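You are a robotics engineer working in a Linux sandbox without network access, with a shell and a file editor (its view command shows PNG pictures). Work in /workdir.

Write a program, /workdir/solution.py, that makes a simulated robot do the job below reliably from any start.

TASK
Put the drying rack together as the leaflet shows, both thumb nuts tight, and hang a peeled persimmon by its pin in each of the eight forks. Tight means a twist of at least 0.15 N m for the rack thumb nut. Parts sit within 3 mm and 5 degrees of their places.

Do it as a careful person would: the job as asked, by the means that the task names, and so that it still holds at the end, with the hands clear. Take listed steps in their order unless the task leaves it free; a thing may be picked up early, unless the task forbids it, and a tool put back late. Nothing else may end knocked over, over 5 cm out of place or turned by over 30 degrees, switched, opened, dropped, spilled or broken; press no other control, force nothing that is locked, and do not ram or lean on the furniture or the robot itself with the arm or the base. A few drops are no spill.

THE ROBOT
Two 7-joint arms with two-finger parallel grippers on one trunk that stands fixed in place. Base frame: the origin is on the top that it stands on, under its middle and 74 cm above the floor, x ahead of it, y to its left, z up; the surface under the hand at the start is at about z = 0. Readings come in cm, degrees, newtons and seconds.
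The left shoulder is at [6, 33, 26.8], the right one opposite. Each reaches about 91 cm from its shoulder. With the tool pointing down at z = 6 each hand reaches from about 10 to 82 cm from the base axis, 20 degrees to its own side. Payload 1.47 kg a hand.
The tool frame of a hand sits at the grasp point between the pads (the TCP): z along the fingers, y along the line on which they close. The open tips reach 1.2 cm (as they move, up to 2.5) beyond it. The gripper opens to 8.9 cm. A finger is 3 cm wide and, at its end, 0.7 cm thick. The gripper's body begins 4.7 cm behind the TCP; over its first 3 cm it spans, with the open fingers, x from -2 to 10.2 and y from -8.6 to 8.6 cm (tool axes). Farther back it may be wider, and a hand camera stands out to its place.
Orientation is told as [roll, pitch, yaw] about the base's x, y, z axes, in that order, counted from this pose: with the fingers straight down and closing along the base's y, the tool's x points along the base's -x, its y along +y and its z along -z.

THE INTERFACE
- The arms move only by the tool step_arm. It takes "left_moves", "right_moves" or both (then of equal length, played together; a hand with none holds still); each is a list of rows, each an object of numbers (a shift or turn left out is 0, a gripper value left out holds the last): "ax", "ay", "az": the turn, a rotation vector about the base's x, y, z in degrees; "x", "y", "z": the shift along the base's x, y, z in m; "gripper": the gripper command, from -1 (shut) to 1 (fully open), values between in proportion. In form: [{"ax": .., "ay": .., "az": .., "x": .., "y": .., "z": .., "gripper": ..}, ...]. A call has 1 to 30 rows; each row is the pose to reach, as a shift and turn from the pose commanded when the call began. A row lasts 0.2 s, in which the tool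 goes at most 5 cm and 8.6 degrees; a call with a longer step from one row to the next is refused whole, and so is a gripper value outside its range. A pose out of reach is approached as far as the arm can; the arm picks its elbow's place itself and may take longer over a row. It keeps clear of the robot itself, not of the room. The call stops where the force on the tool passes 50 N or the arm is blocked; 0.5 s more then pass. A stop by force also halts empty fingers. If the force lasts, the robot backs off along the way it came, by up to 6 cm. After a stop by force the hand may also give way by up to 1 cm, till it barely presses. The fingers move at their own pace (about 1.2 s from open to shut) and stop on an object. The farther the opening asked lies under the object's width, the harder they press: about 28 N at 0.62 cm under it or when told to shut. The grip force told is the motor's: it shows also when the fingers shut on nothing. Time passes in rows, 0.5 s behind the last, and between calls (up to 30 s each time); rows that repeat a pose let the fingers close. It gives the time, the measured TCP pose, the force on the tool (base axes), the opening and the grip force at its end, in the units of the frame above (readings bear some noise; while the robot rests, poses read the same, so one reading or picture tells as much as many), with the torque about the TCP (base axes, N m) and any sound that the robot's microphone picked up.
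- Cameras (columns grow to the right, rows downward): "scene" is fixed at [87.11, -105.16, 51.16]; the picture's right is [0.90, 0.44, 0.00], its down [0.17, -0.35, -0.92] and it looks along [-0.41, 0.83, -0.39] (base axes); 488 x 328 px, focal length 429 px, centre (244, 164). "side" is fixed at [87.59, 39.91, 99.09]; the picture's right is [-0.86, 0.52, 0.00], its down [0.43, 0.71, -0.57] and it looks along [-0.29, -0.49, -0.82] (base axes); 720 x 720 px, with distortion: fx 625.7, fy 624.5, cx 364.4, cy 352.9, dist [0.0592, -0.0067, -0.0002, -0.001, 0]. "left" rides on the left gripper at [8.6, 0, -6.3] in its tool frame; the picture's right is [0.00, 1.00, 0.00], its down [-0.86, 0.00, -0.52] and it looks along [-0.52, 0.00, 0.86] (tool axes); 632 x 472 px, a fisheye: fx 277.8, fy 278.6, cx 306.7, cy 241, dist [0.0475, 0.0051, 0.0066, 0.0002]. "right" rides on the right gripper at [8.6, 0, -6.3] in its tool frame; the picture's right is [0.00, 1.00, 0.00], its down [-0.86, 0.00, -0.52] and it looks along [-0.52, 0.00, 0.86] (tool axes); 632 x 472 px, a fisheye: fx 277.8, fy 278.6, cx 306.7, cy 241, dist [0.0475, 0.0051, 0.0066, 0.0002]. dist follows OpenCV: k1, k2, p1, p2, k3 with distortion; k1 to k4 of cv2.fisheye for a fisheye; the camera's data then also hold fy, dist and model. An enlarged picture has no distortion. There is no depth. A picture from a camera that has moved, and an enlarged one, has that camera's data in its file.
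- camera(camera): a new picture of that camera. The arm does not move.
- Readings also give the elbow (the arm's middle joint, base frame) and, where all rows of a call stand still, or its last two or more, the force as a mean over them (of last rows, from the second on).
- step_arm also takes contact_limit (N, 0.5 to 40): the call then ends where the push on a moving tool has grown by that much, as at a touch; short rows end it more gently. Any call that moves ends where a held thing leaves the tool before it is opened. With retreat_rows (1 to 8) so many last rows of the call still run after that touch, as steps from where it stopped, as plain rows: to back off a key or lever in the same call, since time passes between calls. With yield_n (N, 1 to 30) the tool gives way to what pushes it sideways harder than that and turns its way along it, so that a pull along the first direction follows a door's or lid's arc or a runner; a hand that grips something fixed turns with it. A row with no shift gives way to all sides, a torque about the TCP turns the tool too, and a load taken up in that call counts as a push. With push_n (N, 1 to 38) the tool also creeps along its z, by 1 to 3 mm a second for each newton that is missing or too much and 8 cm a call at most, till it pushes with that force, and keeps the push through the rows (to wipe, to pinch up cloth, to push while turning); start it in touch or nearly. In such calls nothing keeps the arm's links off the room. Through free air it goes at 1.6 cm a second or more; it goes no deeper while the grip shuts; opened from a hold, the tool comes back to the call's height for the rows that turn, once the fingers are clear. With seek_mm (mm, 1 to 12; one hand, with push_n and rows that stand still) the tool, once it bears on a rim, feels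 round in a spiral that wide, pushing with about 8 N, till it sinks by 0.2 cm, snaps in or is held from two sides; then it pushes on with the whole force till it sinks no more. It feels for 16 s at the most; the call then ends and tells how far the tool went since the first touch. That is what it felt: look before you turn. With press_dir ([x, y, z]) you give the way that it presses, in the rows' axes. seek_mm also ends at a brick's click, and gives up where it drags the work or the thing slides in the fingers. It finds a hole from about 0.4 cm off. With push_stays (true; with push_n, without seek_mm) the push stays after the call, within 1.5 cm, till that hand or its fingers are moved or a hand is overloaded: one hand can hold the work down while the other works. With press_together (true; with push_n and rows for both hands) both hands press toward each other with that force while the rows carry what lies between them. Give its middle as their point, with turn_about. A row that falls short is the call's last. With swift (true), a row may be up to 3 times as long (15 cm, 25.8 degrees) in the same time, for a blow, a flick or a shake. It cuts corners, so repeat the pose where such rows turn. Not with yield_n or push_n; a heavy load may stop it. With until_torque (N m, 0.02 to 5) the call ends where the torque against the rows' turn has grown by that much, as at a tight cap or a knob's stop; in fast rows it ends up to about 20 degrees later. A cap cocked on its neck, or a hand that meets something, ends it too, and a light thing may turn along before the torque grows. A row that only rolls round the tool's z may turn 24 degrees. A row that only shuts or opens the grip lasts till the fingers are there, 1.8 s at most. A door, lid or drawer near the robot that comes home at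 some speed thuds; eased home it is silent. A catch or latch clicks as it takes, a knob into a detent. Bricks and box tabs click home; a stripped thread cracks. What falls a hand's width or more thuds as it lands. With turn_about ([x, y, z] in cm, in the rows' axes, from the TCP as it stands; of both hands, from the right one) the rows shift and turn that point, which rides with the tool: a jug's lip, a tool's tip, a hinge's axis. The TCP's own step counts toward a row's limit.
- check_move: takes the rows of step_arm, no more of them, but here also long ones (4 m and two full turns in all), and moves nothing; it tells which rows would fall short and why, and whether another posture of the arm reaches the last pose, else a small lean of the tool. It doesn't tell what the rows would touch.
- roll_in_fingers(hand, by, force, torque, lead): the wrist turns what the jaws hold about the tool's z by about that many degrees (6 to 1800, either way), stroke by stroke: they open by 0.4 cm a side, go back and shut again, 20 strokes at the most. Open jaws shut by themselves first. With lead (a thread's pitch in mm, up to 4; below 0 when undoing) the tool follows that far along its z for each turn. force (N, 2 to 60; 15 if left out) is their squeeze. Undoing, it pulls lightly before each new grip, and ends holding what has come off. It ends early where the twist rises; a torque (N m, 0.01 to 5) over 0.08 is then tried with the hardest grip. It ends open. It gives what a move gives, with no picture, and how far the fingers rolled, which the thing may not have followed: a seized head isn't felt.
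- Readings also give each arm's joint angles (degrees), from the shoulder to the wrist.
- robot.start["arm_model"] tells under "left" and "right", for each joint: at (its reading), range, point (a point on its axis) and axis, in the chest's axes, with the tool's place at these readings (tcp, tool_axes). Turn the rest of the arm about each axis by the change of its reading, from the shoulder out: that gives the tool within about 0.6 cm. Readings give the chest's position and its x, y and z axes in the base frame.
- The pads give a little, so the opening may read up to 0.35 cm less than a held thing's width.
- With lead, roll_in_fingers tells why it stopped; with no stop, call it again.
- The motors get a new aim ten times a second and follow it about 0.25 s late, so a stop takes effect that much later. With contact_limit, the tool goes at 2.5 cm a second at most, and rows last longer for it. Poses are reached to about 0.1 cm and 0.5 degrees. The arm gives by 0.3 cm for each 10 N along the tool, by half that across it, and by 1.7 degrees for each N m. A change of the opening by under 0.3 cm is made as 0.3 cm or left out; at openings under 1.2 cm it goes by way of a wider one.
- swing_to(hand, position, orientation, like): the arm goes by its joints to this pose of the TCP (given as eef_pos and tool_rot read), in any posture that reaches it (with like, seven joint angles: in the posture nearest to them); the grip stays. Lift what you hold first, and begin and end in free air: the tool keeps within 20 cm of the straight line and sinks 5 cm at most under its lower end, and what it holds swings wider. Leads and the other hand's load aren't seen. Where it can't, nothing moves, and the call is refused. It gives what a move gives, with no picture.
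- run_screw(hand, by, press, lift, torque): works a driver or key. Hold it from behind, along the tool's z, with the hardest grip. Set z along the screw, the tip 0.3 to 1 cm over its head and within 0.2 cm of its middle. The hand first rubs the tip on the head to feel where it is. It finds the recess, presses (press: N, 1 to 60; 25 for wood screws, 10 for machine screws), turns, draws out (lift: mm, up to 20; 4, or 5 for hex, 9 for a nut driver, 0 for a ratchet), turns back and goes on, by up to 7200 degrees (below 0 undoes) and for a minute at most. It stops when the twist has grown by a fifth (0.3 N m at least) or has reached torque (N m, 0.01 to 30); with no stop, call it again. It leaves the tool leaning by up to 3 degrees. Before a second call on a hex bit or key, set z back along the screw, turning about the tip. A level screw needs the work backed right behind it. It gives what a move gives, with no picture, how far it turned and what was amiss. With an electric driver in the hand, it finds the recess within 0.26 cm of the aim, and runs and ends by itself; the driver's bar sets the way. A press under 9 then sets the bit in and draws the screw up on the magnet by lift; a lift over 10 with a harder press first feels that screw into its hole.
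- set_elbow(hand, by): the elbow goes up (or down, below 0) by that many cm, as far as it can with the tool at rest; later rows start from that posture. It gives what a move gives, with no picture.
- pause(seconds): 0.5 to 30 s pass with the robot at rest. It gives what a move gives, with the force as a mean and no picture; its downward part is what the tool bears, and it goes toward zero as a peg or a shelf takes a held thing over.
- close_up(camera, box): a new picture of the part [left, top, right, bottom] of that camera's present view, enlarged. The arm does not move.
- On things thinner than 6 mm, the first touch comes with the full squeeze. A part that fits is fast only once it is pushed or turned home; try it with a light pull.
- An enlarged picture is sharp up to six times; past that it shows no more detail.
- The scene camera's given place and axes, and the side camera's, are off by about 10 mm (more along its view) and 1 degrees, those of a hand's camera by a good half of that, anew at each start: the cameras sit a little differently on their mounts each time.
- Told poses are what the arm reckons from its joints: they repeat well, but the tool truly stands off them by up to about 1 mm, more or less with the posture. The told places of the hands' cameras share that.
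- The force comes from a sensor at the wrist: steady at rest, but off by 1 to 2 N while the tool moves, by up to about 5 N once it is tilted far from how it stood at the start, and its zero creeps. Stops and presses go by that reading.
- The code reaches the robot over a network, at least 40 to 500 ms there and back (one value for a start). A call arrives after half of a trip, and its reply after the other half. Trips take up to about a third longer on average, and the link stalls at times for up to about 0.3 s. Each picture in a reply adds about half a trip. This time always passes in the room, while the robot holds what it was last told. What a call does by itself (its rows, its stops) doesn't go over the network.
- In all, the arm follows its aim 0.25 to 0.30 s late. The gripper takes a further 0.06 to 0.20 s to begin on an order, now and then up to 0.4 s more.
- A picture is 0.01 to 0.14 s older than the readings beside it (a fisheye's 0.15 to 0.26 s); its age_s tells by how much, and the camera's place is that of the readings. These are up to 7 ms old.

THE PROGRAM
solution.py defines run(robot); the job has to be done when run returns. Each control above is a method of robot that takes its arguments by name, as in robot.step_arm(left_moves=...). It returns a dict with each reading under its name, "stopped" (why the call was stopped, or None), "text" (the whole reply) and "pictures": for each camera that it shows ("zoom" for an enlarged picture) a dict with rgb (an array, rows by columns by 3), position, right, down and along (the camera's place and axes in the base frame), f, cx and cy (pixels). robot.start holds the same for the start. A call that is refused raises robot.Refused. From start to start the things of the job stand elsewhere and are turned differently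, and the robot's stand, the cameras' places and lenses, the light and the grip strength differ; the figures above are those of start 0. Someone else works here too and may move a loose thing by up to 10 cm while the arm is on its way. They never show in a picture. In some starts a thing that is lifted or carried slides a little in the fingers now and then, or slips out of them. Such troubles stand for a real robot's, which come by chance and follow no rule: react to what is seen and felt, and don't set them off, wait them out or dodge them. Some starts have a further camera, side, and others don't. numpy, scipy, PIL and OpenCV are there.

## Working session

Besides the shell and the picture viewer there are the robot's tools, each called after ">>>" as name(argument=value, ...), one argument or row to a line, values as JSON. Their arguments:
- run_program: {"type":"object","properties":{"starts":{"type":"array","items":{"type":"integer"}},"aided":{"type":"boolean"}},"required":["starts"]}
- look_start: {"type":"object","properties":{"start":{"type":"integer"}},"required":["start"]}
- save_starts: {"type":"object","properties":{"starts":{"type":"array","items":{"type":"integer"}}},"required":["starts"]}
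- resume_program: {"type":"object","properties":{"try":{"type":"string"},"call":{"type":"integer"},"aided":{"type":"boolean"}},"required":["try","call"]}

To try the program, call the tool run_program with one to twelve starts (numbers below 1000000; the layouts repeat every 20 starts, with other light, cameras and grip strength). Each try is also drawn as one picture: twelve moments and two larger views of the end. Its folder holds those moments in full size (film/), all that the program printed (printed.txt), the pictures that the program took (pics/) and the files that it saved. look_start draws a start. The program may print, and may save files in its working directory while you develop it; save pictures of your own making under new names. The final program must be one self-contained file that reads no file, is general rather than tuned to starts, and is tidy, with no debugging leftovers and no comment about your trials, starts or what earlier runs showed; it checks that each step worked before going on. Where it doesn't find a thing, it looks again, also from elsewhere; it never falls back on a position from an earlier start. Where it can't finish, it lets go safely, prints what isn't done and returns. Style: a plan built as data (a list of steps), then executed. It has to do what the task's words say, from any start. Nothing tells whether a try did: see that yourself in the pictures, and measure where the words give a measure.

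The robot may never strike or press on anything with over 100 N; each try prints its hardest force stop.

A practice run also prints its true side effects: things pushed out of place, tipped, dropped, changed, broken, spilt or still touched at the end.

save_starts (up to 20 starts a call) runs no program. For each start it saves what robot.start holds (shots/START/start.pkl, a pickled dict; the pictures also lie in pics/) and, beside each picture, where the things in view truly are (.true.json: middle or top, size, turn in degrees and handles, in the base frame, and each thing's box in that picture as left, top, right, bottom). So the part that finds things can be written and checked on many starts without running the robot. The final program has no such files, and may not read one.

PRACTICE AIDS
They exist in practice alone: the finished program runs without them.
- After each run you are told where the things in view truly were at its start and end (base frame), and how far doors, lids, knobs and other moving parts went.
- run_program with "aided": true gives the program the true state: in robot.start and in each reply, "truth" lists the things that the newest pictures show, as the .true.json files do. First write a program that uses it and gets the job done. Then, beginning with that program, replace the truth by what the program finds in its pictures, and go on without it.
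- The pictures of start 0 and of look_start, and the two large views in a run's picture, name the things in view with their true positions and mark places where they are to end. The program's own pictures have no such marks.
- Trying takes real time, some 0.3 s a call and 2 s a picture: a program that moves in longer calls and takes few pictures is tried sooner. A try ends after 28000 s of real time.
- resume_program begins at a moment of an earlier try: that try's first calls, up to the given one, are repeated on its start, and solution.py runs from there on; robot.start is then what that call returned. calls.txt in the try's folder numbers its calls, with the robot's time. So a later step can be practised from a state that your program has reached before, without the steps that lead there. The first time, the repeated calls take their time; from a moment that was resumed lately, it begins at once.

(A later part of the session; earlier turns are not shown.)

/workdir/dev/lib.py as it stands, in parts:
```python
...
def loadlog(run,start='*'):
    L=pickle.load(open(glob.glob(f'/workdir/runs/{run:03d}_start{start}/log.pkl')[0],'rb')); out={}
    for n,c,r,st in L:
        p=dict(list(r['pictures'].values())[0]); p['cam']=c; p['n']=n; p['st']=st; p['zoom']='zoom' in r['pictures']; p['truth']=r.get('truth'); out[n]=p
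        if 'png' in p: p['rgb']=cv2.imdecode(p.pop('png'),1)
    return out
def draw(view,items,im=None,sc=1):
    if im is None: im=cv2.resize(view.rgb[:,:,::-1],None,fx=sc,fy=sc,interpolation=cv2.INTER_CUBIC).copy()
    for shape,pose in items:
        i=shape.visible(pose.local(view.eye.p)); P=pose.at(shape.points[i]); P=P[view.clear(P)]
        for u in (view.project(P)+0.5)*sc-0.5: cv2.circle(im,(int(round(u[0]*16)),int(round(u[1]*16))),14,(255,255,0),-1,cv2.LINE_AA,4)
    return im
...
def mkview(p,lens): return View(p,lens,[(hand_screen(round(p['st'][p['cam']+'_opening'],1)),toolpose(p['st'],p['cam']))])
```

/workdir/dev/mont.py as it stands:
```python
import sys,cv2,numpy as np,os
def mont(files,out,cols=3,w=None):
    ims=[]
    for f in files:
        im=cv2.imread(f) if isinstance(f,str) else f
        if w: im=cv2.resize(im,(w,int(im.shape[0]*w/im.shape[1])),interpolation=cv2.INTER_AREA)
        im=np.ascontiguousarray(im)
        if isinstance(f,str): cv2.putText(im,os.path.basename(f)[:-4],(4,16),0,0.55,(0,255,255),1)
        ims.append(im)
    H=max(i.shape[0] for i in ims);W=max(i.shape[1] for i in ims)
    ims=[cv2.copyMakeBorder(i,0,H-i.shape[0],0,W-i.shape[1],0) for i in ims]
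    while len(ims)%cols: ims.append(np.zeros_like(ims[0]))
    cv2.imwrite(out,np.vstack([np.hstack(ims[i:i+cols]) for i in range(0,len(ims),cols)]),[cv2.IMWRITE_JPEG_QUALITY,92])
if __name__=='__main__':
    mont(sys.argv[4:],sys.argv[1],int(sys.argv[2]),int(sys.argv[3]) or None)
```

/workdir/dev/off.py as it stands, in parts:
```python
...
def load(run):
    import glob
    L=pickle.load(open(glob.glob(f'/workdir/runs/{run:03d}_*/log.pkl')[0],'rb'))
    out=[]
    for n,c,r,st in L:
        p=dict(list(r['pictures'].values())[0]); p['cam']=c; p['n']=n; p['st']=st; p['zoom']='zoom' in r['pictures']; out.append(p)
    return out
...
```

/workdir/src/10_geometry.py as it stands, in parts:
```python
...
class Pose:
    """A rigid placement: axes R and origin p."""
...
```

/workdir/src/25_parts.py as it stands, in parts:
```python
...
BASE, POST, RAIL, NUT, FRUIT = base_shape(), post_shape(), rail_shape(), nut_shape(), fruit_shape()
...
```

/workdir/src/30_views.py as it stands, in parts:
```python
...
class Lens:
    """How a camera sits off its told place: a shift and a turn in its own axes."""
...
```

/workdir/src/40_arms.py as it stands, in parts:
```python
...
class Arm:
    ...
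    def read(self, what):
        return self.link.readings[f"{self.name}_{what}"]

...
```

```bash
cd /workdir; grep -v 'touch)' runs/018_start22/log.txt | cut -c1-175 | awk 'NR<=92 || /real|TROUBLE/'
```

```text
33 calib [51.69 -4.58  0.  ] y176.3 t0.1 [0.65 0.68 0.73 0.61 0.68] [ 0.22  0.01  0.73 -0.3  -0.15  0.51]
45 calib [51.87 -4.54  0.  ] y176.3 t0.1 [0.64 0.68 0.68 0.65 0.71] [0.24 0.23 0.26 0.39 0.02 0.23]
45 loose rail [52.1 27.3  2.4] t0 m0.52 | pers [ 53.7 -38.    2.7] t0 m0.54 | pers [ 53.6 -29.8   2.7] t0 m0.53 | pers [ 62.7 -46.3   2.7] t0 m0.52 | pers [ 62.7 -38.    2.7] 
49 locate post [ 41.68 -42.61   0.5 ] y89.9 t0.4 sup 0.51 moved [-0.05 -0.17  0.1 ]
52 settled post [ 41.62 -42.58   0.5 ] y90.4 t0.1 sup [0.5, 0.57]
56 took post open 4.0 r [41.59, -42.54, 13.31] [0.1, -0.2, -179.8] F [0.3, 0.6, -0.5] T [-0.09, 0.04, 0.0] o 2.0 g 26.9 q [-30, -12, 15, 146, 4, 46, -18]
59 in hand post change [-0.06 -0.02  0.07  0.19  0.59 -0.05] o 2.0 g 26.7
60 locate base [51.9  -4.52  0.  ] y176.3 t0.1 sup 0.58 moved [ 0.04  0.01 -0.  ]
62 touch -0.03 z 4.78 in base [-7.92  0.64] F [0.2 0.2 0.7]
64 touch -0.93 z 3.85 in base [-7.99  0.02] F [ 0.1  0.4 -0.2]
65 pressed True -0.02 [-8.03 -0.05  1.95]
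65 leave r [59.94, -4.98, 12.8] [0.3, -0.7, 175.8] F [-0.2, -0.1, 5.7] T [-0.06, -0.02, 0.02] o 2.0 g 27.5 q [4, 36, 30, 88, -20, 62, 44]
65    held at [-0.03 -0.05 -0.05]
70 locate post [59.81 -5.02  2.01] y87.0 t0.5 sup 0.48 moved [-0.07  0.01 -0.  ]
70 CONFIRMED the first socket [ 0.07 -0.01 -0.  ] t0.5 time 147.1
73 locate post [ 41.74 -33.62   0.65] y0.7 t0.4 sup 0.53 moved [ 0.11 -0.14  0.24]
76 settled post [ 41.67 -33.55   0.52] y-0.4 t0.1 sup [0.53, 0.51]
80 took post open 4.0 r [41.64, -33.45, 13.33] [0.0, 0.1, 179.9] F [0.3, 0.1, -0.4] T [-0.02, 0.03, 0.0] o 2.0 g 26.7 q [-27, -15, 26, 148, 9, 46, -8]
82 in hand post change [-0.08  0.01  0.04 -0.19  0.32  0.  ] o 2.0 g 26.9
83 locate base [51.92 -4.57 -0.  ] y176.2 t0.1 sup 0.56 moved [ 0.02 -0.04 -0.01]
85 touch -0.02 z 4.76 in base [7.97 0.56] F [0.4 0.4 0.5]
87 touch -0.19 z 4.57 in base [ 7.95 -0.06] F [0.1 0.1 0.4]
89 pressed True 0.00 [8.06 0.03 1.98]
89 leave r [43.99, -4.01, 12.83] [0.1, -0.5, 176.7] F [0.6, 0.2, 5.9] T [-0.08, -0.01, 0.01] o 2.0 g 26.7 q [-10, 14, 48, 123, -13, 49, 50]
89    held at [ 0.06  0.03 -0.02]
94 locate post [43.74 -4.11  1.98] y-2.7 t0.9 sup 0.50 moved [-0.2  -0.07 -0.01]
94 CONFIRMED the second socket [ 0.19  0.08 -0.01] t0.9 time 191.9
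99 locate rail [52.06 27.32  1.5 ] y0.6 t0.2 sup 0.65 moved [-0.    0.02 -0.05]
103 settled rail [52.03 27.37  1.49] y0.6 t0.0 sup [0.62, 0.55]
107 took rail open 4.4 l [52.08, 27.3, 6.24] [0.2, -0.2, -179.6] F [0.0, 0.4, -1.0] T [-0.07, 0.01, -0.01] o 2.4 g 26.9 q [22, 15, -15, 129, 7, 37, 2]
109 in hand rail change [-0.01 -0.04 -0.03 -0.05  0.13  0.1 ] o 2.4 g 27.2
110 locate base [51.68 -4.56  0.01] y176.3 t0.1 sup 0.63 moved [-0.24  0.01  0.01]
112 touch -0.03 z 15.48 in base [-0.98  0.12] F [-0.1  0.3  0. ]
114 touch -1.41 z 14.07 in base [0.01 0.07] F [ 0.2  0.5 -1.1]
117 pressed True 0.04 [-0.06  0.08 12.51]
117 leave l [51.69, -4.65, 15.27] [0.2, -0.2, 176.3] F [-0.7, 0.6, 5.2] T [-0.02, 0.02, 0.01] o 2.4 g 26.6 q [42, 27, -3, 93, 2, 60, 35]
117    held at [-0.06  0.08  0.01]
122 locate rail [51.71 -4.66 12.5 ] y-3.6 t0.3 sup 0.63 moved [ 0.04 -0.12 -0.01]
122 CONFIRMED the posts [-0.05  0.11 -0.01] t0.2 time 250.8
128 locate nut [47.78 14.04  0.55] y21.6 t0.1 sup 0.61 moved [ 0.12  0.04 -0.01]
131 settled thumb nut [47.78 14.05  0.53] y21.8 t0.0 sup [0.61, 0.68]
135 took thumb nut open 4.6 r [47.71, 14.04, 5.45] [0.2, -0.5, -158.4] F [0.1, 0.4, 0.0] T [-0.07, 0.0, 0.01] o 2.6 g 26.9 q [21, 49, 37, 84, -33, 59, 45]
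137 in hand thumb nut change [-0.02  0.01 -0.04 -0.1   0.15  0.04] o 2.6 g 26.5
138 locate rail [51.83 -4.61 12.49] y-3.7 t0.1 sup 0.64 moved [ 0.12  0.05 -0.  ]
140 touch 0.05 z 15.25 in base [-8.52  0.54] F [0.1 0.7 1.1]
142 touch -0.02 z 15.23 in base [-8.1   0.12] F [0.1 0.4 1.1]
144 touch 0.00 z 15.25 in base [-8.02  0.15] F [-0.1  0.4  1. ]
146 touch -0.02 z 15.23 in base [-8.03  0.01] F [0.  0.4 1.2]
148 touch -0.01 z 15.24 in base [-8.17  0.17] F [-0.1  0.3  0.9]
150 touch -0.55 z 14.70 in base [-8.1  -0.02] F [0.1 0.8 0.9]
151 leave r [59.7, -5.16, 17.66] [0.2, -1.1, -139.1] F [0.5, 2.1, 0.2] T [0.12, -0.02, 0.03] o 2.6 g 26.8 q [-4, 37, 44, 84, -26, 71, 2]
151    held at [-0.12  0.07  0.62]
156 locate nut [59.79 -5.11 14.69] y40.5 t0.1 sup 0.60 moved [-0.02  0.01  0.01]
156 CONFIRMED the first stud [-0.15  0.05  0.57] t0.1 time 311.8
159 locate nut [59.79 -5.08 14.7 ] y40.8 t0.1 sup 0.60 moved [-0.    0.03  0.01]
159 CONFIRMED the first stud [-0.14  0.02  0.58] t0.0 time 315.4
225    [step_arm] stopped in row 2 (right hand): the torque grew by the amount asked; the commanded pose is now the measured one
231 tight r [59.77, -5.02, 17.37] [0.3, -0.8, -82.6] F [0.4, 0.3, 0.4] T [-0.09, 0.01, 0.32] o 2.6 g 27.6 q [-9, 39, 51, 85, -32, 71, -51]
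236 locate nut [59.84 -5.07 14.12] y8.5 t0.1 sup 0.60 moved [0.05 0.01 0.  ]
236 CONFIRMED the first stud [-0.19  0.01  0.  ] t0.0 time 444.5
239 locate nut [39.73 12.28  0.56] y6.8 t0.1 sup 0.64 moved [ 0.17  0.04 -0.04]
242 settled thumb nut [39.71 12.26  0.51] y6.3 t0.0 sup [0.64, 0.08]
242 TROUBLE the thumb nut has moved
257 loose pers [ 53.6 -38.1   2.7] t0 m0.53 | pers [ 53.6 -29.9   2.7] t0 m0.52 | pers [ 62.7 -46.3   2.8] t1 m0.52 | pers [ 62.6 -38.1   2.7] t0 m0.51 | pers [ 53.6 -46.3   2
262 locate nut [46.94 17.95  0.56] y6.3 t1.2 sup 0.61 moved [0.09 0.08 0.02]
266 settled thumb nut [46.94 17.9   0.5 ] y8.3 t0.0 sup [0.6, 0.64]
270 took thumb nut open 4.6 r [46.88, 17.88, 5.71] [-0.1, -0.1, -36.3] F [0.2, 0.7, -0.1] T [-0.11, 0.01, 0.01] o 2.6 g 27.1 q [17, 64, 58, 74, -54, 71, -67]
273 in hand thumb nut change [ 0.02 -0.   -0.03 -0.05 -0.21 -0.  ] o 2.6 g 27.1
274 locate rail [51.89 -4.67 12.52] y-3.8 t0.1 sup 0.62 moved [ 0.06 -0.06  0.02]
276 touch -0.02 z 15.19 in base [7.35 0.53] F [-0.2  0.7  0.6]
278 touch -0.52 z 14.67 in base [7.85 0.11] F [0.2 0.9 0.3]
279 leave r [43.8, -4.17, 17.82] [-0.2, 0.0, -138.1] F [0.1, 0.9, 0.2] T [-0.05, 0.06, 0.02] o 2.6 g 26.4 q [-32, 13, 72, 120, -14, 57, 6]
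279    held at [-0.15  0.1   0.58]
284 locate nut [43.88 -4.08 14.69] y-93.2 t0.1 sup 0.61 moved [-0.02  0.06 -0.  ]
284 CONFIRMED the second stud [-0.2   0.04  0.6 ] t0.1 time 545.3
287 locate nut [43.89 -4.1  14.69] y-93.5 t0.1 sup 0.60 moved [ 0.01 -0.02 -0.  ]
287 CONFIRMED the second stud [-0.22  0.06  0.59] t0.1 time 548.9
354    [step_arm] stopped in row 2 (right hand): the torque grew by the amount asked; the commanded pose is now the measured one
362 tight r [43.82, -4.08, 17.31] [0.2, -0.2, -87.8] F [0.4, 0.9, 0.0] T [-0.03, 0.06, 0.41] o 2.6 g 26.3 q [-24, 10, 64, 121, -12, 55, -46]
367 locate nut [43.87 -4.06 14.1 ] y-132.6 t0.1 sup 0.61 moved [-0.02  0.04 -0.  ]
367 CONFIRMED the second stud [-0.19  0.03 -0.  ] t0.1 time 684.3
373 locate fruit [62.71 15.47  0.64] y-2.9 t0.2 sup 0.71 moved [-0.    0.07  0.08]
376 settled persimmon [62.67 15.5   0.52] y-3.1 t0.0 sup [0.69, 0.74]
380 took persimmon open 3.6 l [62.73, 15.46, 11.02] [0.5, 0.3, 176.8] F [-0.2, -0.2, -1.0] T [0.03, -0.02, -0.01] o 1.48 g 5.8 q [24, 31, -9, 96, 6, 54, 10]
382 in hand persimmon change [-0.04 -0.03  0.07  0.6  -0.26  0.01] o 1.48 g 5.9
383 locate rail [51.79 -4.7  12.54] y-3.8 t0.2 sup 0.62 moved [-0.09 -0.04  0.02]
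386 leave l [64.1, -1.03, 15.78] [1.1, 0.9, 86.3] F [-0.5, 0.2, -0.1] T [-0.02, -0.07, 0.0] o 1.48 g 5.8 q [25, 47, 9, 60, -6, 74, -61]
386    held at [-0.16  0.25  0.4 ]
392 locate fruit [63.98 -1.    6.85] y-93.8 t0.3 sup 0.62 moved [-0.09 -0.05 -0.01]
392 CONFIRMED fork 1 of the first side [-0.06  0.23  0.04] t0.2 time 732.3
399 locate fruit [ 62.64 -38.05   0.58] y-5.3 t0.1 sup 0.69 moved [-0.    0.05  0.04]
402 settled persimmon [ 62.62 -38.04   0.5 ] y-6.2 t0.0 sup [0.69, 0.71]
558 real 479 cpu 32
```

View /workdir/runs/018_start22/film.png

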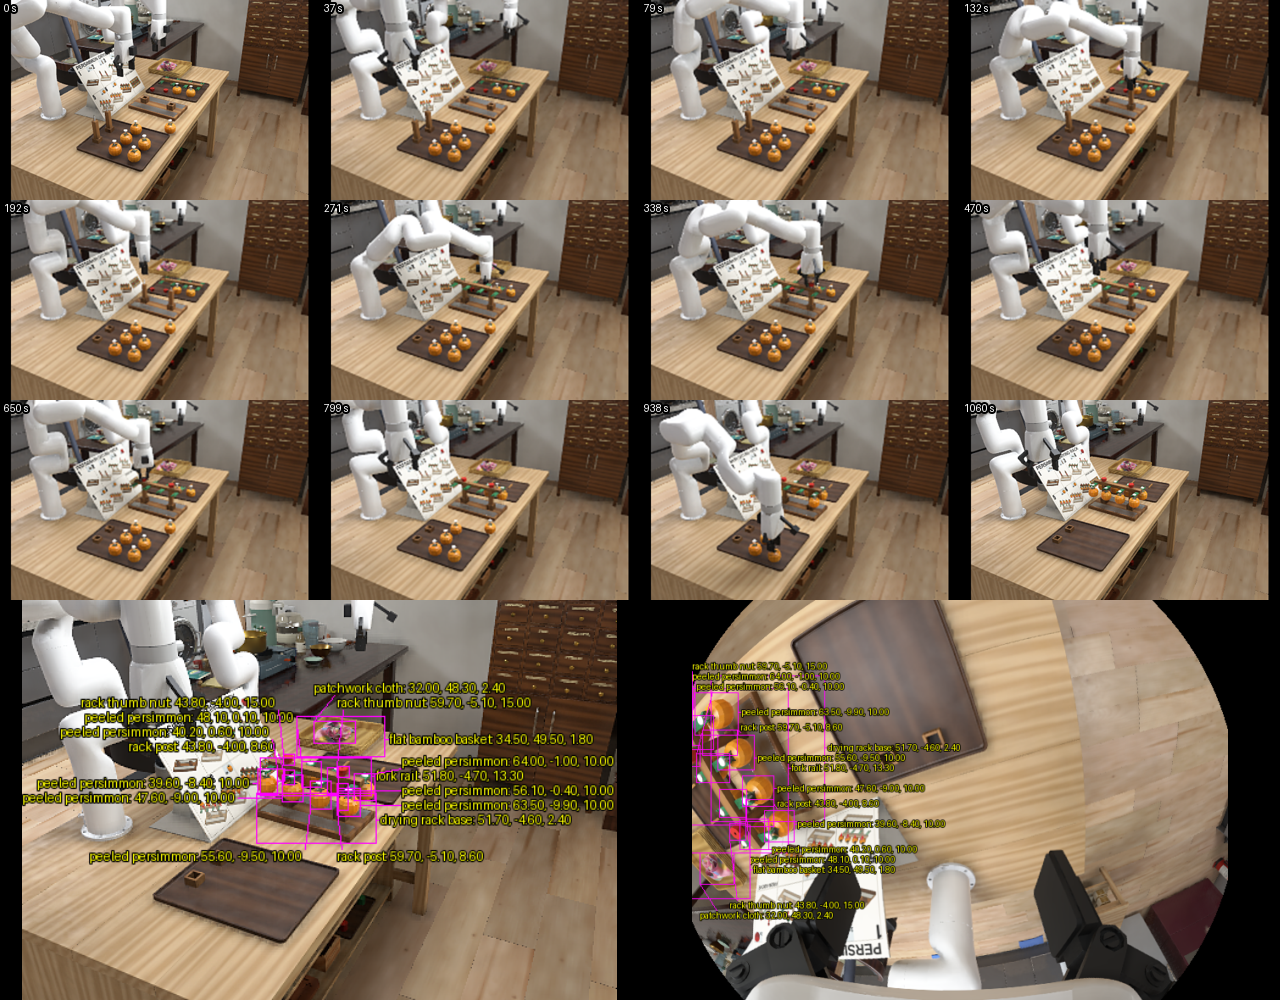

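```bash
cd /workdir; grep -E 'took pers|in hand pers|held at|fork|touch\)' runs/018_start22/log.txt | awk '$1>380' | cut -c1-150; python3 - <<'E'
exec(open('/workdir/dev/lib.py').read())
L=loadlog(18,22); F=pickle.load(open('/workdir/runs/018_start22/fits.pkl','rb'))
lens={'left':Lens(),'right':Lens()}; ls=[f for f in F if f[1]=='lens']; lens['left'].offset=Pose(*ls[0][2:]); lens['right'].offset=Pose(*ls[1][2:])
S=dict(base=BASE,post=POST,rail=RAIL,nut=NUT,fruit=FRUIT); ims=[]
for n in (59,60,137,138,402,408,409,392):
    k=min(L,key=lambda m:abs(m-n)); v=mkview(L[k],lens[L[k]['cam']]); ims.append(draw(v,[(S[f[1]],Pose(f[2],f[3])) for f in F if f[0]==k and f[1] in S]))
mont(ims,'/tmp/v/a.jpg',4,440)
E
```

```text
382 in hand persimmon change [-0.04 -0.03  0.07  0.6  -0.26  0.01] o 1.48 g 5.9
386    [step_arm] stopped in row 9 (left hand): the force on the tool (touch)
386    held at [-0.16  0.25  0.4 ]
392 CONFIRMED fork 1 of the first side [-0.06  0.23  0.04] t0.2 time 732.3
406 took persimmon open 3.6 r [62.59, -38.02, 10.9] [0.1, -0.1, 174.0] F [-0.3, 0.6, -0.6] T [-0.1, -0.05, 0.01] o 1.48 g 6.9 q [-9, 26, 5, 102, -3, 5
409 in hand persimmon change [-0.06 -0.01  0.03  0.47 -0.34 -0.01] o 1.48 g 6.2
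413    [step_arm] stopped in row 6 (right hand): the force on the tool (touch)
413    held at [-0.23  0.09  0.61]
419 CONFIRMED fork 2 of the first side [-0.22  0.09  0.01] t0.2 time 790.9
431 took persimmon open 3.6 l [54.18, 15.35, 10.93] [0.1, 0.0, 149.5] F [-0.1, 0.5, -1.1] T [-0.08, 0.0, -0.01] o 1.48 g 5.6 q [4, 17, 18, 116, -7, 47
433 in hand persimmon change [-0.04 -0.02  0.08 -0.12 -0.36  0.04] o 1.48 g 5.4
437    [step_arm] stopped in row 7 (left hand): the force on the tool (touch)
437    held at [-0.15  0.08  0.5 ]
442 CONFIRMED fork 3 of the first side [-0.15  0.16  0.03] t0.5 time 836.3
454 took persimmon open 3.6 r [53.64, -29.77, 10.93] [0.3, -0.2, -179.7] F [-0.1, 0.7, -0.8] T [-0.11, -0.02, 0.02] o 1.52 g 6.9 q [-24, 12, 29, 124, 
457 in hand persimmon change [-0.06 -0.01  0.01  0.48 -0.19  0.  ] o 1.52 g 6.0
461    [step_arm] stopped in row 6 (right hand): the force on the tool (touch)
461    held at [-0.24  0.08  0.58]
466 CONFIRMED fork 4 of the first side [-0.35  0.09  0.  ] t0.3 time 881.0
476 took persimmon open 3.6 r [66.97, -21.9, 10.41] [0.0, -0.2, 178.6] F [-0.2, 0.6, -0.8] T [-0.1, -0.04, 0.02] o 1.48 g 6.3 q [-9, 39, 25, 86, -18, 
478 in hand persimmon change [-0.08 -0.   -0.03  0.18 -0.06 -0.01] o 1.48 g 5.8
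482    [step_arm] stopped in row 6 (right hand): the force on the tool (touch)
482    held at [-0.22  0.11  0.61]
488 CONFIRMED fork 1 of the second side [-0.28  0.13  0.02] t0.3 time 921.0
499 took persimmon open 3.6 r [62.6, -46.21, 10.94] [0.1, -0.2, -178.6] F [-0.3, 0.5, -0.7] T [-0.08, -0.05, 0.02] o 1.52 g 5.8 q [-29, 30, 18, 98, -1
501 in hand persimmon change [-0.04  0.    0.01 -0.01 -0.63 -0.01] o 1.52 g 6.5
505    [step_arm] stopped in row 7 (right hand): the force on the tool (touch)
505    held at [-0.23  0.16  0.56]
510 CONFIRMED fork 2 of the second side [-0.29  0.15 -0.01] t0.1 time 962.9
520 took persimmon open 3.6 r [53.59, -38.0, 10.87] [0.2, -0.3, 170.9] F [0.0, 0.7, -0.6] T [-0.09, 0.0, 0.03] o 1.48 g 6.3 q [-22, 12, 16, 124, -5, 4
522 in hand persimmon change [-0.06 -0.    0.    0.28 -0.19  0.  ] o 1.48 g 6.8
526    [step_arm] stopped in row 5 (right hand): the force on the tool (touch)
526    held at [-0.18  0.13  0.64]
532 CONFIRMED fork 3 of the second side [-0.29  0.17 -0.01] t0.1 time 1004.7
543 took persimmon open 3.6 r [53.69, -46.23, 10.97] [0.3, 0.0, 154.2] F [-0.2, 0.5, -0.9] T [-0.08, -0.02, 0.02] o 1.48 g 6.6 q [-20, 14, 4, 121, -2,
546 in hand persimmon change [-0.03  0.01  0.02  0.3  -0.33  0.01] o 1.48 g 6.4
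550    [step_arm] stopped in row 6 (right hand): the force on the tool (touch)
550    held at [-0.23  0.1   0.58]
556 CONFIRMED fork 4 of the second side [-0.3   0.15 -0.04] t0.1 time 1052.0
```

View /tmp/v/a.jpg

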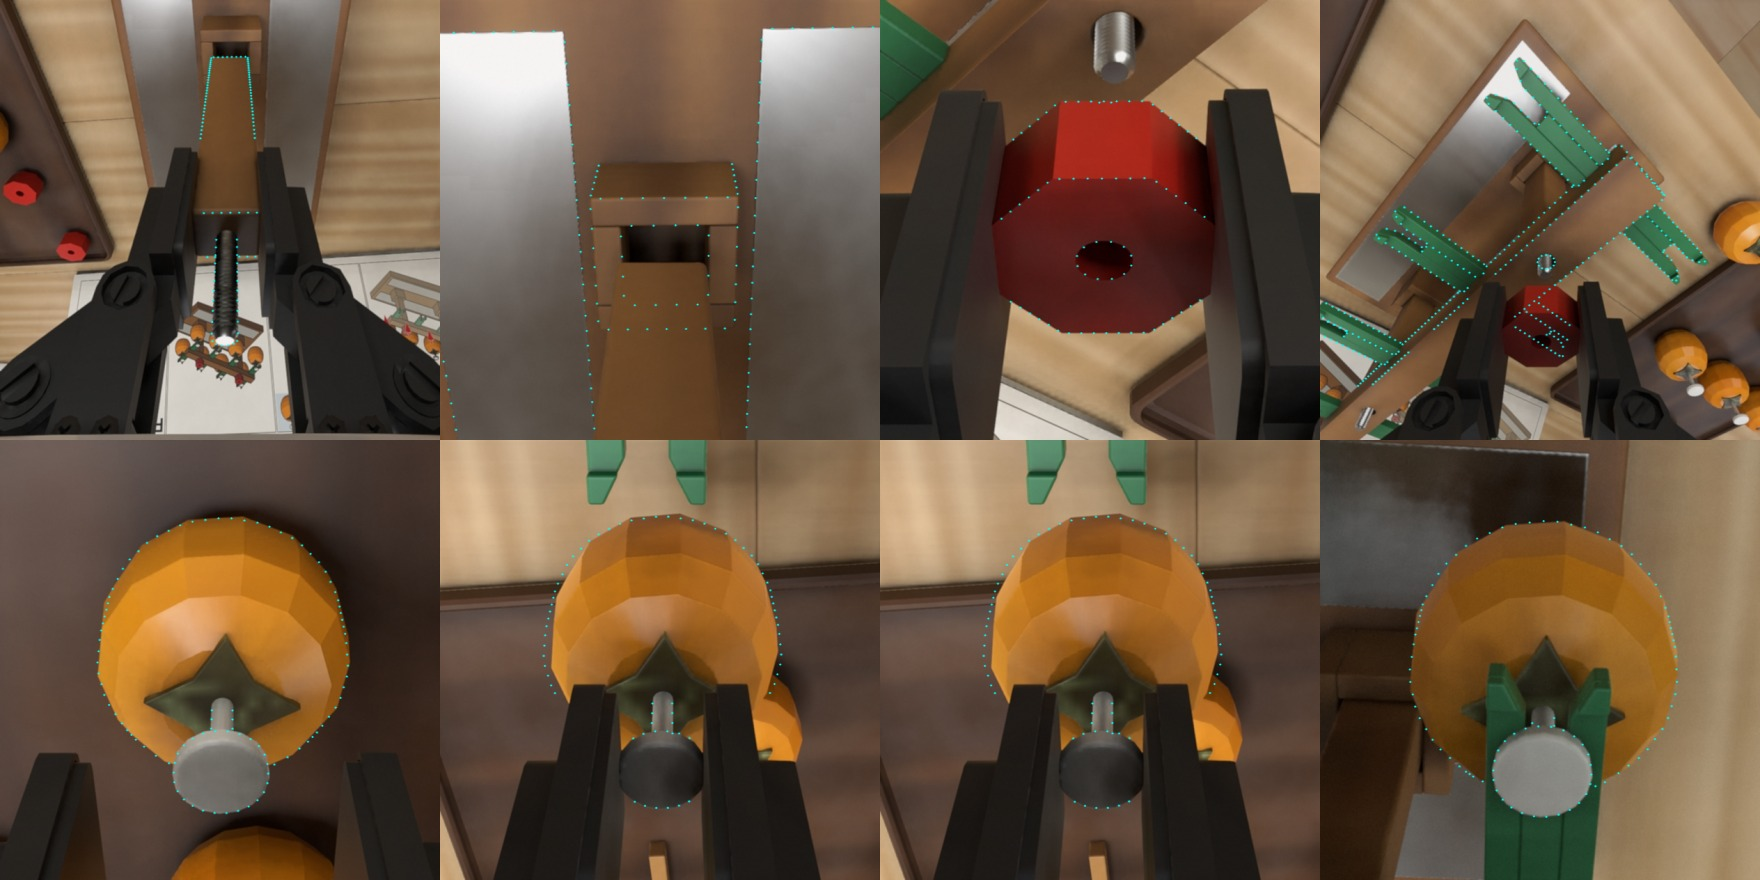

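```bash
cd /workdir; ls; wc -l src/*.py dev/*; cat dev/mk.sh
```

```text
__pycache__
dev
pics
runs
shots
solution.py
src
start0
    17 src/00_head.py
    95 src/10_geometry.py
   119 src/20_shapes.py
    88 src/25_parts.py
   271 src/30_views.py
   126 src/35_overhead.py
    99 src/37_kinds.py
   245 src/40_arms.py
   125 src/50_scene.py
   164 src/60_planning.py
   421 src/70_job.py
    53 src/80_plan.py
    87 dev/base.py
    31 dev/col.py
    24 dev/det.py
    23 dev/devtools.py
    10 dev/ds.py
    33 dev/e1.py
    13 dev/e10.py
    77 dev/e11.py
    21 dev/e12.py
     4 dev/e13.py
    19 dev/e2.py
    43 dev/e3.py
    59 dev/e4.py
    10 dev/e5.py
    78 dev/e6.py
    68 dev/e7.py
    80 dev/e8.py
    54 dev/e9.py
    46 dev/lib.py
     2 dev/mk.sh
    15 dev/mont.py
    19 dev/off.py
    42 dev/trace.py
  2681 total
#!/bin/sh
cd /workdir; if [ -z "$1" ]; then cat src/*.py > solution.py; else cat src/*.py dev/devtools.py "$@" > solution.py; fi; python3 -m py_compile solution.py
```

```bash
cd /workdir; cat src/00_head.py src/10_geometry.py src/20_shapes.py src/25_parts.py
```

```text
"""Builds the persimmon drying rack and hangs eight persimmons in it.

Lengths are in cm and angles in degrees, in the robot's base frame unless said otherwise.
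"""

import copy
import functools
import itertools
import math
from dataclasses import dataclass, field

import cv2
import numpy as np
from scipy.optimize import linear_sum_assignment
from scipy.spatial import ConvexHull, cKDTree
from scipy.spatial.transform import Rotation

# ------------------------------------------------------------------ geometry

UP = np.array([0.0, 0.0, 1.0])
TOOL_DOWN = np.diag([-1.0, 1.0, -1.0])


def vec(*values):
    return np.array(values, float)


def unit(v):
    v = np.asarray(v, float)
    return v / (np.linalg.norm(v, axis=-1, keepdims=True) + 1e-12)


def norm(v):
    return float(np.linalg.norm(v))


def wrap(angle, period=360.0):
    return (angle + period / 2) % period - period / 2


def turn(rotvec):
    """Rotation matrix of a rotation vector in degrees."""
    return Rotation.from_rotvec(np.asarray(rotvec, float), degrees=True).as_matrix()


def rotvec_of(matrix):
    return Rotation.from_matrix(matrix).as_rotvec(degrees=True)


def spin(angle):
    return turn([0.0, 0.0, angle])


def heading(v):
    return math.degrees(math.atan2(v[1], v[0]))


def bearing(angle):
    return vec(math.cos(math.radians(angle)), math.sin(math.radians(angle)), 0.0)


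def between(a, b):
    """Rotation vector of the shortest turn that takes direction a to direction b."""
    axis = np.cross(a, b)
    angle = math.degrees(math.atan2(norm(axis), float(np.dot(a, b))))
    if norm(axis) < 1e-9:
        axis = np.cross(a, [0.6, 0.8, 0.0])
    return unit(axis) * angle


class Pose:
    """A rigid placement: axes R and origin p."""

    def __init__(self, p=(0.0, 0.0, 0.0), R=None):
        self.p = np.array(p, float)
        self.R = np.eye(3) if R is None else np.array(R, float)

    def __matmul__(self, other):
        return Pose(self.at(other.p), self.R @ other.R)

    def inverse(self):
        return Pose(-self.R.T @ self.p, self.R.T)

    def at(self, points):
        return np.asarray(points, float) @ self.R.T + self.p

    def local(self, points):
        return (np.asarray(points, float) - self.p) @ self.R

    def shifted(self, shift):
        return Pose(self.p + shift, self.R)

    def nudged(self, twist):
        """Shifted by twist[:3] and turned about its own origin by twist[3:]."""
        return Pose(self.p + twist[:3], turn(twist[3:]) @ self.R)

    def offset_from(self, other):
        return np.concatenate([self.p - other.p, rotvec_of(self.R @ other.R.T)])

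    @property
    def yaw(self):
        return heading(self.R[:, 0])

    @property
    def tilt(self):
        return math.degrees(math.acos(float(np.clip(self.R[2, 2], -1.0, 1.0))))


def level(x, y, z, yaw=0.0):
    return Pose((x, y, z), spin(yaw))


# -------------------------------------------------------------------- shapes

def ring(radius, corners, phase=0.0):
    angles = np.radians(phase + np.arange(corners) * 360.0 / corners)
    return radius * np.stack([np.cos(angles), np.sin(angles)], 1)


def oblong(x0, x1, y0, y1):
    return np.array([[x0, y0], [x1, y0], [x1, y1], [x0, y1]], float)


def square(half):
    return oblong(-half, half, -half, half)


class Shape:
    """A thing as convex blocks, as edge samples to match in pictures, and as a cloud to keep clear of."""

    def __init__(self, spacing, grain=0.6):
        self.spacing, self.grain = spacing, grain
        self.blocks = []
        self.hulls = []
        self.rows = []

    def edge(self, a, b, face, other, crease=True, weight=1.0):
        """An edge between two faces; one that is no crease shows only as an outline."""
        a, b = np.asarray(a, float), np.asarray(b, float)
        count = max(1, round(norm(b - a) / self.spacing))
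        for share in (np.arange(count) + 0.5) / count:
            self.rows.append([*(a + share * (b - a)), *unit(b - a), *face, *other, crease, weight])

    def line(self, polygon, z, weight=1.0, face=UP, closed=True):
        """An outline that lies flat in a level face."""
        corners = [vec(x, y, z) for x, y in polygon]
        for a, b in zip(corners, corners[1:] + corners[:1] if closed else corners[1:]):
            self.edge(a, b, face, face, True, weight)

    def block(self, corners):
        hull = ConvexHull(corners)
        self.blocks.append(np.unique(hull.equations.round(6), axis=0))
        self.hulls.append(hull)

    def prism(self, polygon, z0, z1, top=1.0, bottom=1.0, sides=1.0, creases=True):
        """An upright convex prism; top, bottom and sides weigh its edges."""
        low = np.array([[x, y, z0] for x, y in polygon])
        high = low + (z1 - z0) * UP
        self.block(np.vstack([low, high]))
        normals = unit(np.cross(np.roll(low, -1, 0) - low, UP))
        for i, normal in enumerate(normals):
            j = (i + 1) % len(low)
            if top:
                self.edge(high[i], high[j], UP, normal, creases, top)
            if bottom:
                self.edge(low[i], low[j], -UP, normal, creases, bottom)
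            if sides:
                self.edge(low[j], high[j], normal, normals[j], False, sides)

    def lathe(self, profile, corners, weight=1.0):
        """A convex body of revolution from (radius, height) pairs, seen by its outline."""
        rings = np.array([[[x, y, z] for x, y in ring(r, corners)] for r, z in profile])
        self.block(rings.reshape(-1, 3))
        ahead = np.roll(rings, -1, 1)
        sides = unit(np.cross(ahead[:-1] - rings[:-1], rings[1:] - rings[:-1]))
        faces = [np.tile(-UP, (corners, 1)), *sides, np.tile(UP, (corners, 1))]
        for k, i in itertools.product(range(len(profile)), range(corners)):
            self.edge(rings[k, i], ahead[k, i], faces[k][i], faces[k + 1][i], False, weight)
            if k + 1 < len(profile):
                self.edge(rings[k, i], rings[k + 1, i], sides[k, i - 1], sides[k, i], False, weight)

    def done(self):
        table = np.array(self.rows, float).reshape(-1, 14)
        self.points, self.tangents = table[:, 0:3], table[:, 3:6]
        self.face, self.other = table[:, 6:9], table[:, 9:12]
        self.crease, self.weight = table[:, 12] > 0, table[:, 13]
        return self

    def skins(self):
        """For each block, points spread over its surface."""
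        skins = []
        for hull in self.hulls:
            points = [hull.points]
            for triangle in hull.points[hull.simplices]:
                count = math.ceil(1.4 * np.linalg.norm(triangle - np.roll(triangle, 1, 0), axis=1).max() / self.grain)
                shares = np.array([(i, j, count - i - j) for i in range(count + 1) for j in range(count + 1 - i)])
                points.append(shares @ triangle / count)
            points = np.vstack(points)
            skins.append(points[np.unique(np.round(points / self.grain), axis=0, return_index=True)[1]])
        return skins

    def cloud(self):
        return np.vstack(self.skins)

    def boxes(self):
        return np.array([np.stack([hull.min_bound, hull.max_bound], 1).ravel() for hull in self.hulls])

    def hides(self, eye, points, margin):
        """Which sight lines from the eye to the points pass through a block grown by margin."""
        hidden = np.zeros(len(points), bool)
        for planes in self.blocks:
            start = planes[:, :3] @ eye + planes[:, 3] - margin
            rate = (points - eye) @ planes[:, :3].T
            share = -start / np.where(np.abs(rate) < 1e-9, 1e-9, rate)
            enter = np.where(rate < 0, share, 0.0).max(1)
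            leave = np.where(rate >= 0, share, 1.0).min(1)
            hidden |= np.maximum(enter, 0.0) < np.minimum(leave, 1.0)
        return hidden

    def visible(self, eye):
        sight = unit(eye - self.points)
        first, second = (self.face * sight).sum(1), (self.other * sight).sum(1)
        shown = np.where(self.crease, np.maximum(first, second) > 0, first * second < 0)
        shown &= np.abs((self.tangents * sight).sum(1)) < 0.97
        index = np.flatnonzero(shown)
        return index[~self.hides(eye, self.points[index], -0.02)]


# --------------------------------------------------------------------- parts

TRAY_FLOOR, TRAY_RIM = 0.5, 1.5
BASE_TOP, SOCKET_TOP, POST_PITCH = 2.0, 4.8, 8.0
POST_WOOD, POST_LENGTH, POST_WIDTH = 10.5, 13.2, 2.0
RAIL_THICK, RAIL_WIDTH, RAIL_SEAT = 1.6, 2.4, BASE_TOP + POST_WOOD
FORK_PLACES, FORK_TOP, FORK_LIP, FORK_SEAT, FORK_TIP = (-12.0, -4.0, 4.0, 12.0), 0.5, 0.75, 4.55, 6.1
NUT_HEIGHT, NUT_BOSS, NUT_FLATS, NUT_PITCH = 1.9, 0.6, 2.6, 0.1
FRUIT_HEIGHT, FRUIT_SHOULDER, FRUIT_MIDDLE, FRUIT_RADIUS = 6.5, 4.5, 2.2, 2.65
HEAD_WIDTH, HEAD_THICK = 1.6, 0.3


def base_shape():
    shape = Shape(0.5, 0.8)
    shape.prism(oblong(-14, 14, -7.5, 7.5), 0, BASE_TOP, top=0, bottom=0, sides=0)
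    for side in (-1, 1):
        shape.line(oblong(-13, 13, side * 2.41, side * 6.79), BASE_TOP + 0.04)
        shape.prism(square(1.74) + [side * POST_PITCH, 0], BASE_TOP, SOCKET_TOP, bottom=0)
        shape.line(square(1.055) + [side * POST_PITCH, 0], SOCKET_TOP - 0.01, 2.0)
    return shape.done()


def post_shape():
    shape = Shape(0.25)
    shape.prism(square(0.97), 0.03, POST_WOOD)
    shape.prism(ring(0.295, 12), POST_WOOD, POST_LENGTH, bottom=0, creases=False)
    return shape.done()


def rail_shape():
    shape = Shape(0.35)
    shape.prism(oblong(-13.48, 13.48, -1.19, 1.19), 0, RAIL_THICK, bottom=0.5)
    for side in (-1, 1):
        shape.line(ring(0.395, 12) + [side * POST_PITCH, 0], RAIL_THICK, 2.0)
        for place in FORK_PLACES:
            shape.prism(oblong(-0.94, 0.94, 1.2, 4.09) * side + [place, 0], 0.03, FORK_TOP, top=0, bottom=0, sides=0)
            shape.line(np.array([[-0.35, 4.09], [0.35, 4.09]]) * side + [place, 0], FORK_TOP, closed=False)
            for hand in (-1, 1):
                prong = np.array([[0.35, 1.2], [0.94, 1.2], [0.94, 6.07], [0.7, 6.07], [0.35, 5.4]]) * [hand, 1]
                shape.prism(prong[::hand] * side + [place, 0], 0.03, FORK_TOP, sides=0, creases=False)
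    return shape.done()


def nut_shape():
    shape = Shape(0.15)
    shape.prism(ring(1.405, 8, 22.5), NUT_BOSS, NUT_HEIGHT)
    shape.prism(ring(0.8, 16), 0, NUT_BOSS, top=0, bottom=0.5, sides=0.5, creases=False)
    shape.line(ring(0.335, 12), NUT_HEIGHT)
    shape.line(ring(0.335, 12), 0.0, face=-UP)
    return shape.done()


def fruit_shape():
    shape = Shape(0.3)
    shape.lathe([(1.4, 0), (2.05, 0.32), (2.58, 1.4), (2.54, 3.13), (2.08, 3.96), (1.18, 4.34)], 20, 0.4)
    shape.prism(ring(0.2, 10), FRUIT_SHOULDER, FRUIT_HEIGHT - HEAD_THICK, top=0, bottom=0)
    shape.prism(ring(0.785, 24), FRUIT_HEIGHT - HEAD_THICK + 0.03, FRUIT_HEIGHT - 0.02, 2.0, 2.0, 2.0, creases=False)
    return shape.done()


def tray_shape():
    shape = Shape(0.7, 0.6)
    shape.prism(oblong(-15.3, 15.3, -12.3, 12.3), 0, TRAY_FLOOR, top=0, bottom=0, sides=0)
    for side in (-1, 1):
        shape.prism(oblong(-15.3, 15.3, 12.3, 12.8) * side, 0, TRAY_RIM, sides=0, creases=False)
        shape.prism(oblong(15.3, 15.8, -12.3, 12.3) * side, 0, TRAY_RIM, sides=0, creases=False)
    return shape.done()


def leaflet_front(z):
    """The leaflet leans back from its lower edge."""
    return -10.15 + z / math.tan(math.radians(60.0))


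def leaflet_shape():
    shape = Shape(1.0, 1.0)
    sheet = [vec(x, leaflet_front(z), z) for x, z in ((-21, 0.6), (21, 0.6), (21, 26.5), (-21, 26.5))]
    shape.block(sheet + [vec(x, y, 0.0) for x in (-21, 21) for y in (-9.6, 9.65)])
    face = unit(np.cross(sheet[1] - sheet[0], sheet[2] - sheet[1]))
    for a, b in zip(sheet[-1:] + sheet[:2], sheet[:3]):
        shape.edge(a, b, face, face)
    return shape.done()


BASE, POST, RAIL, NUT, FRUIT = base_shape(), post_shape(), rail_shape(), nut_shape(), fruit_shape()
TRAY, LEAFLET = tray_shape(), leaflet_shape()
```

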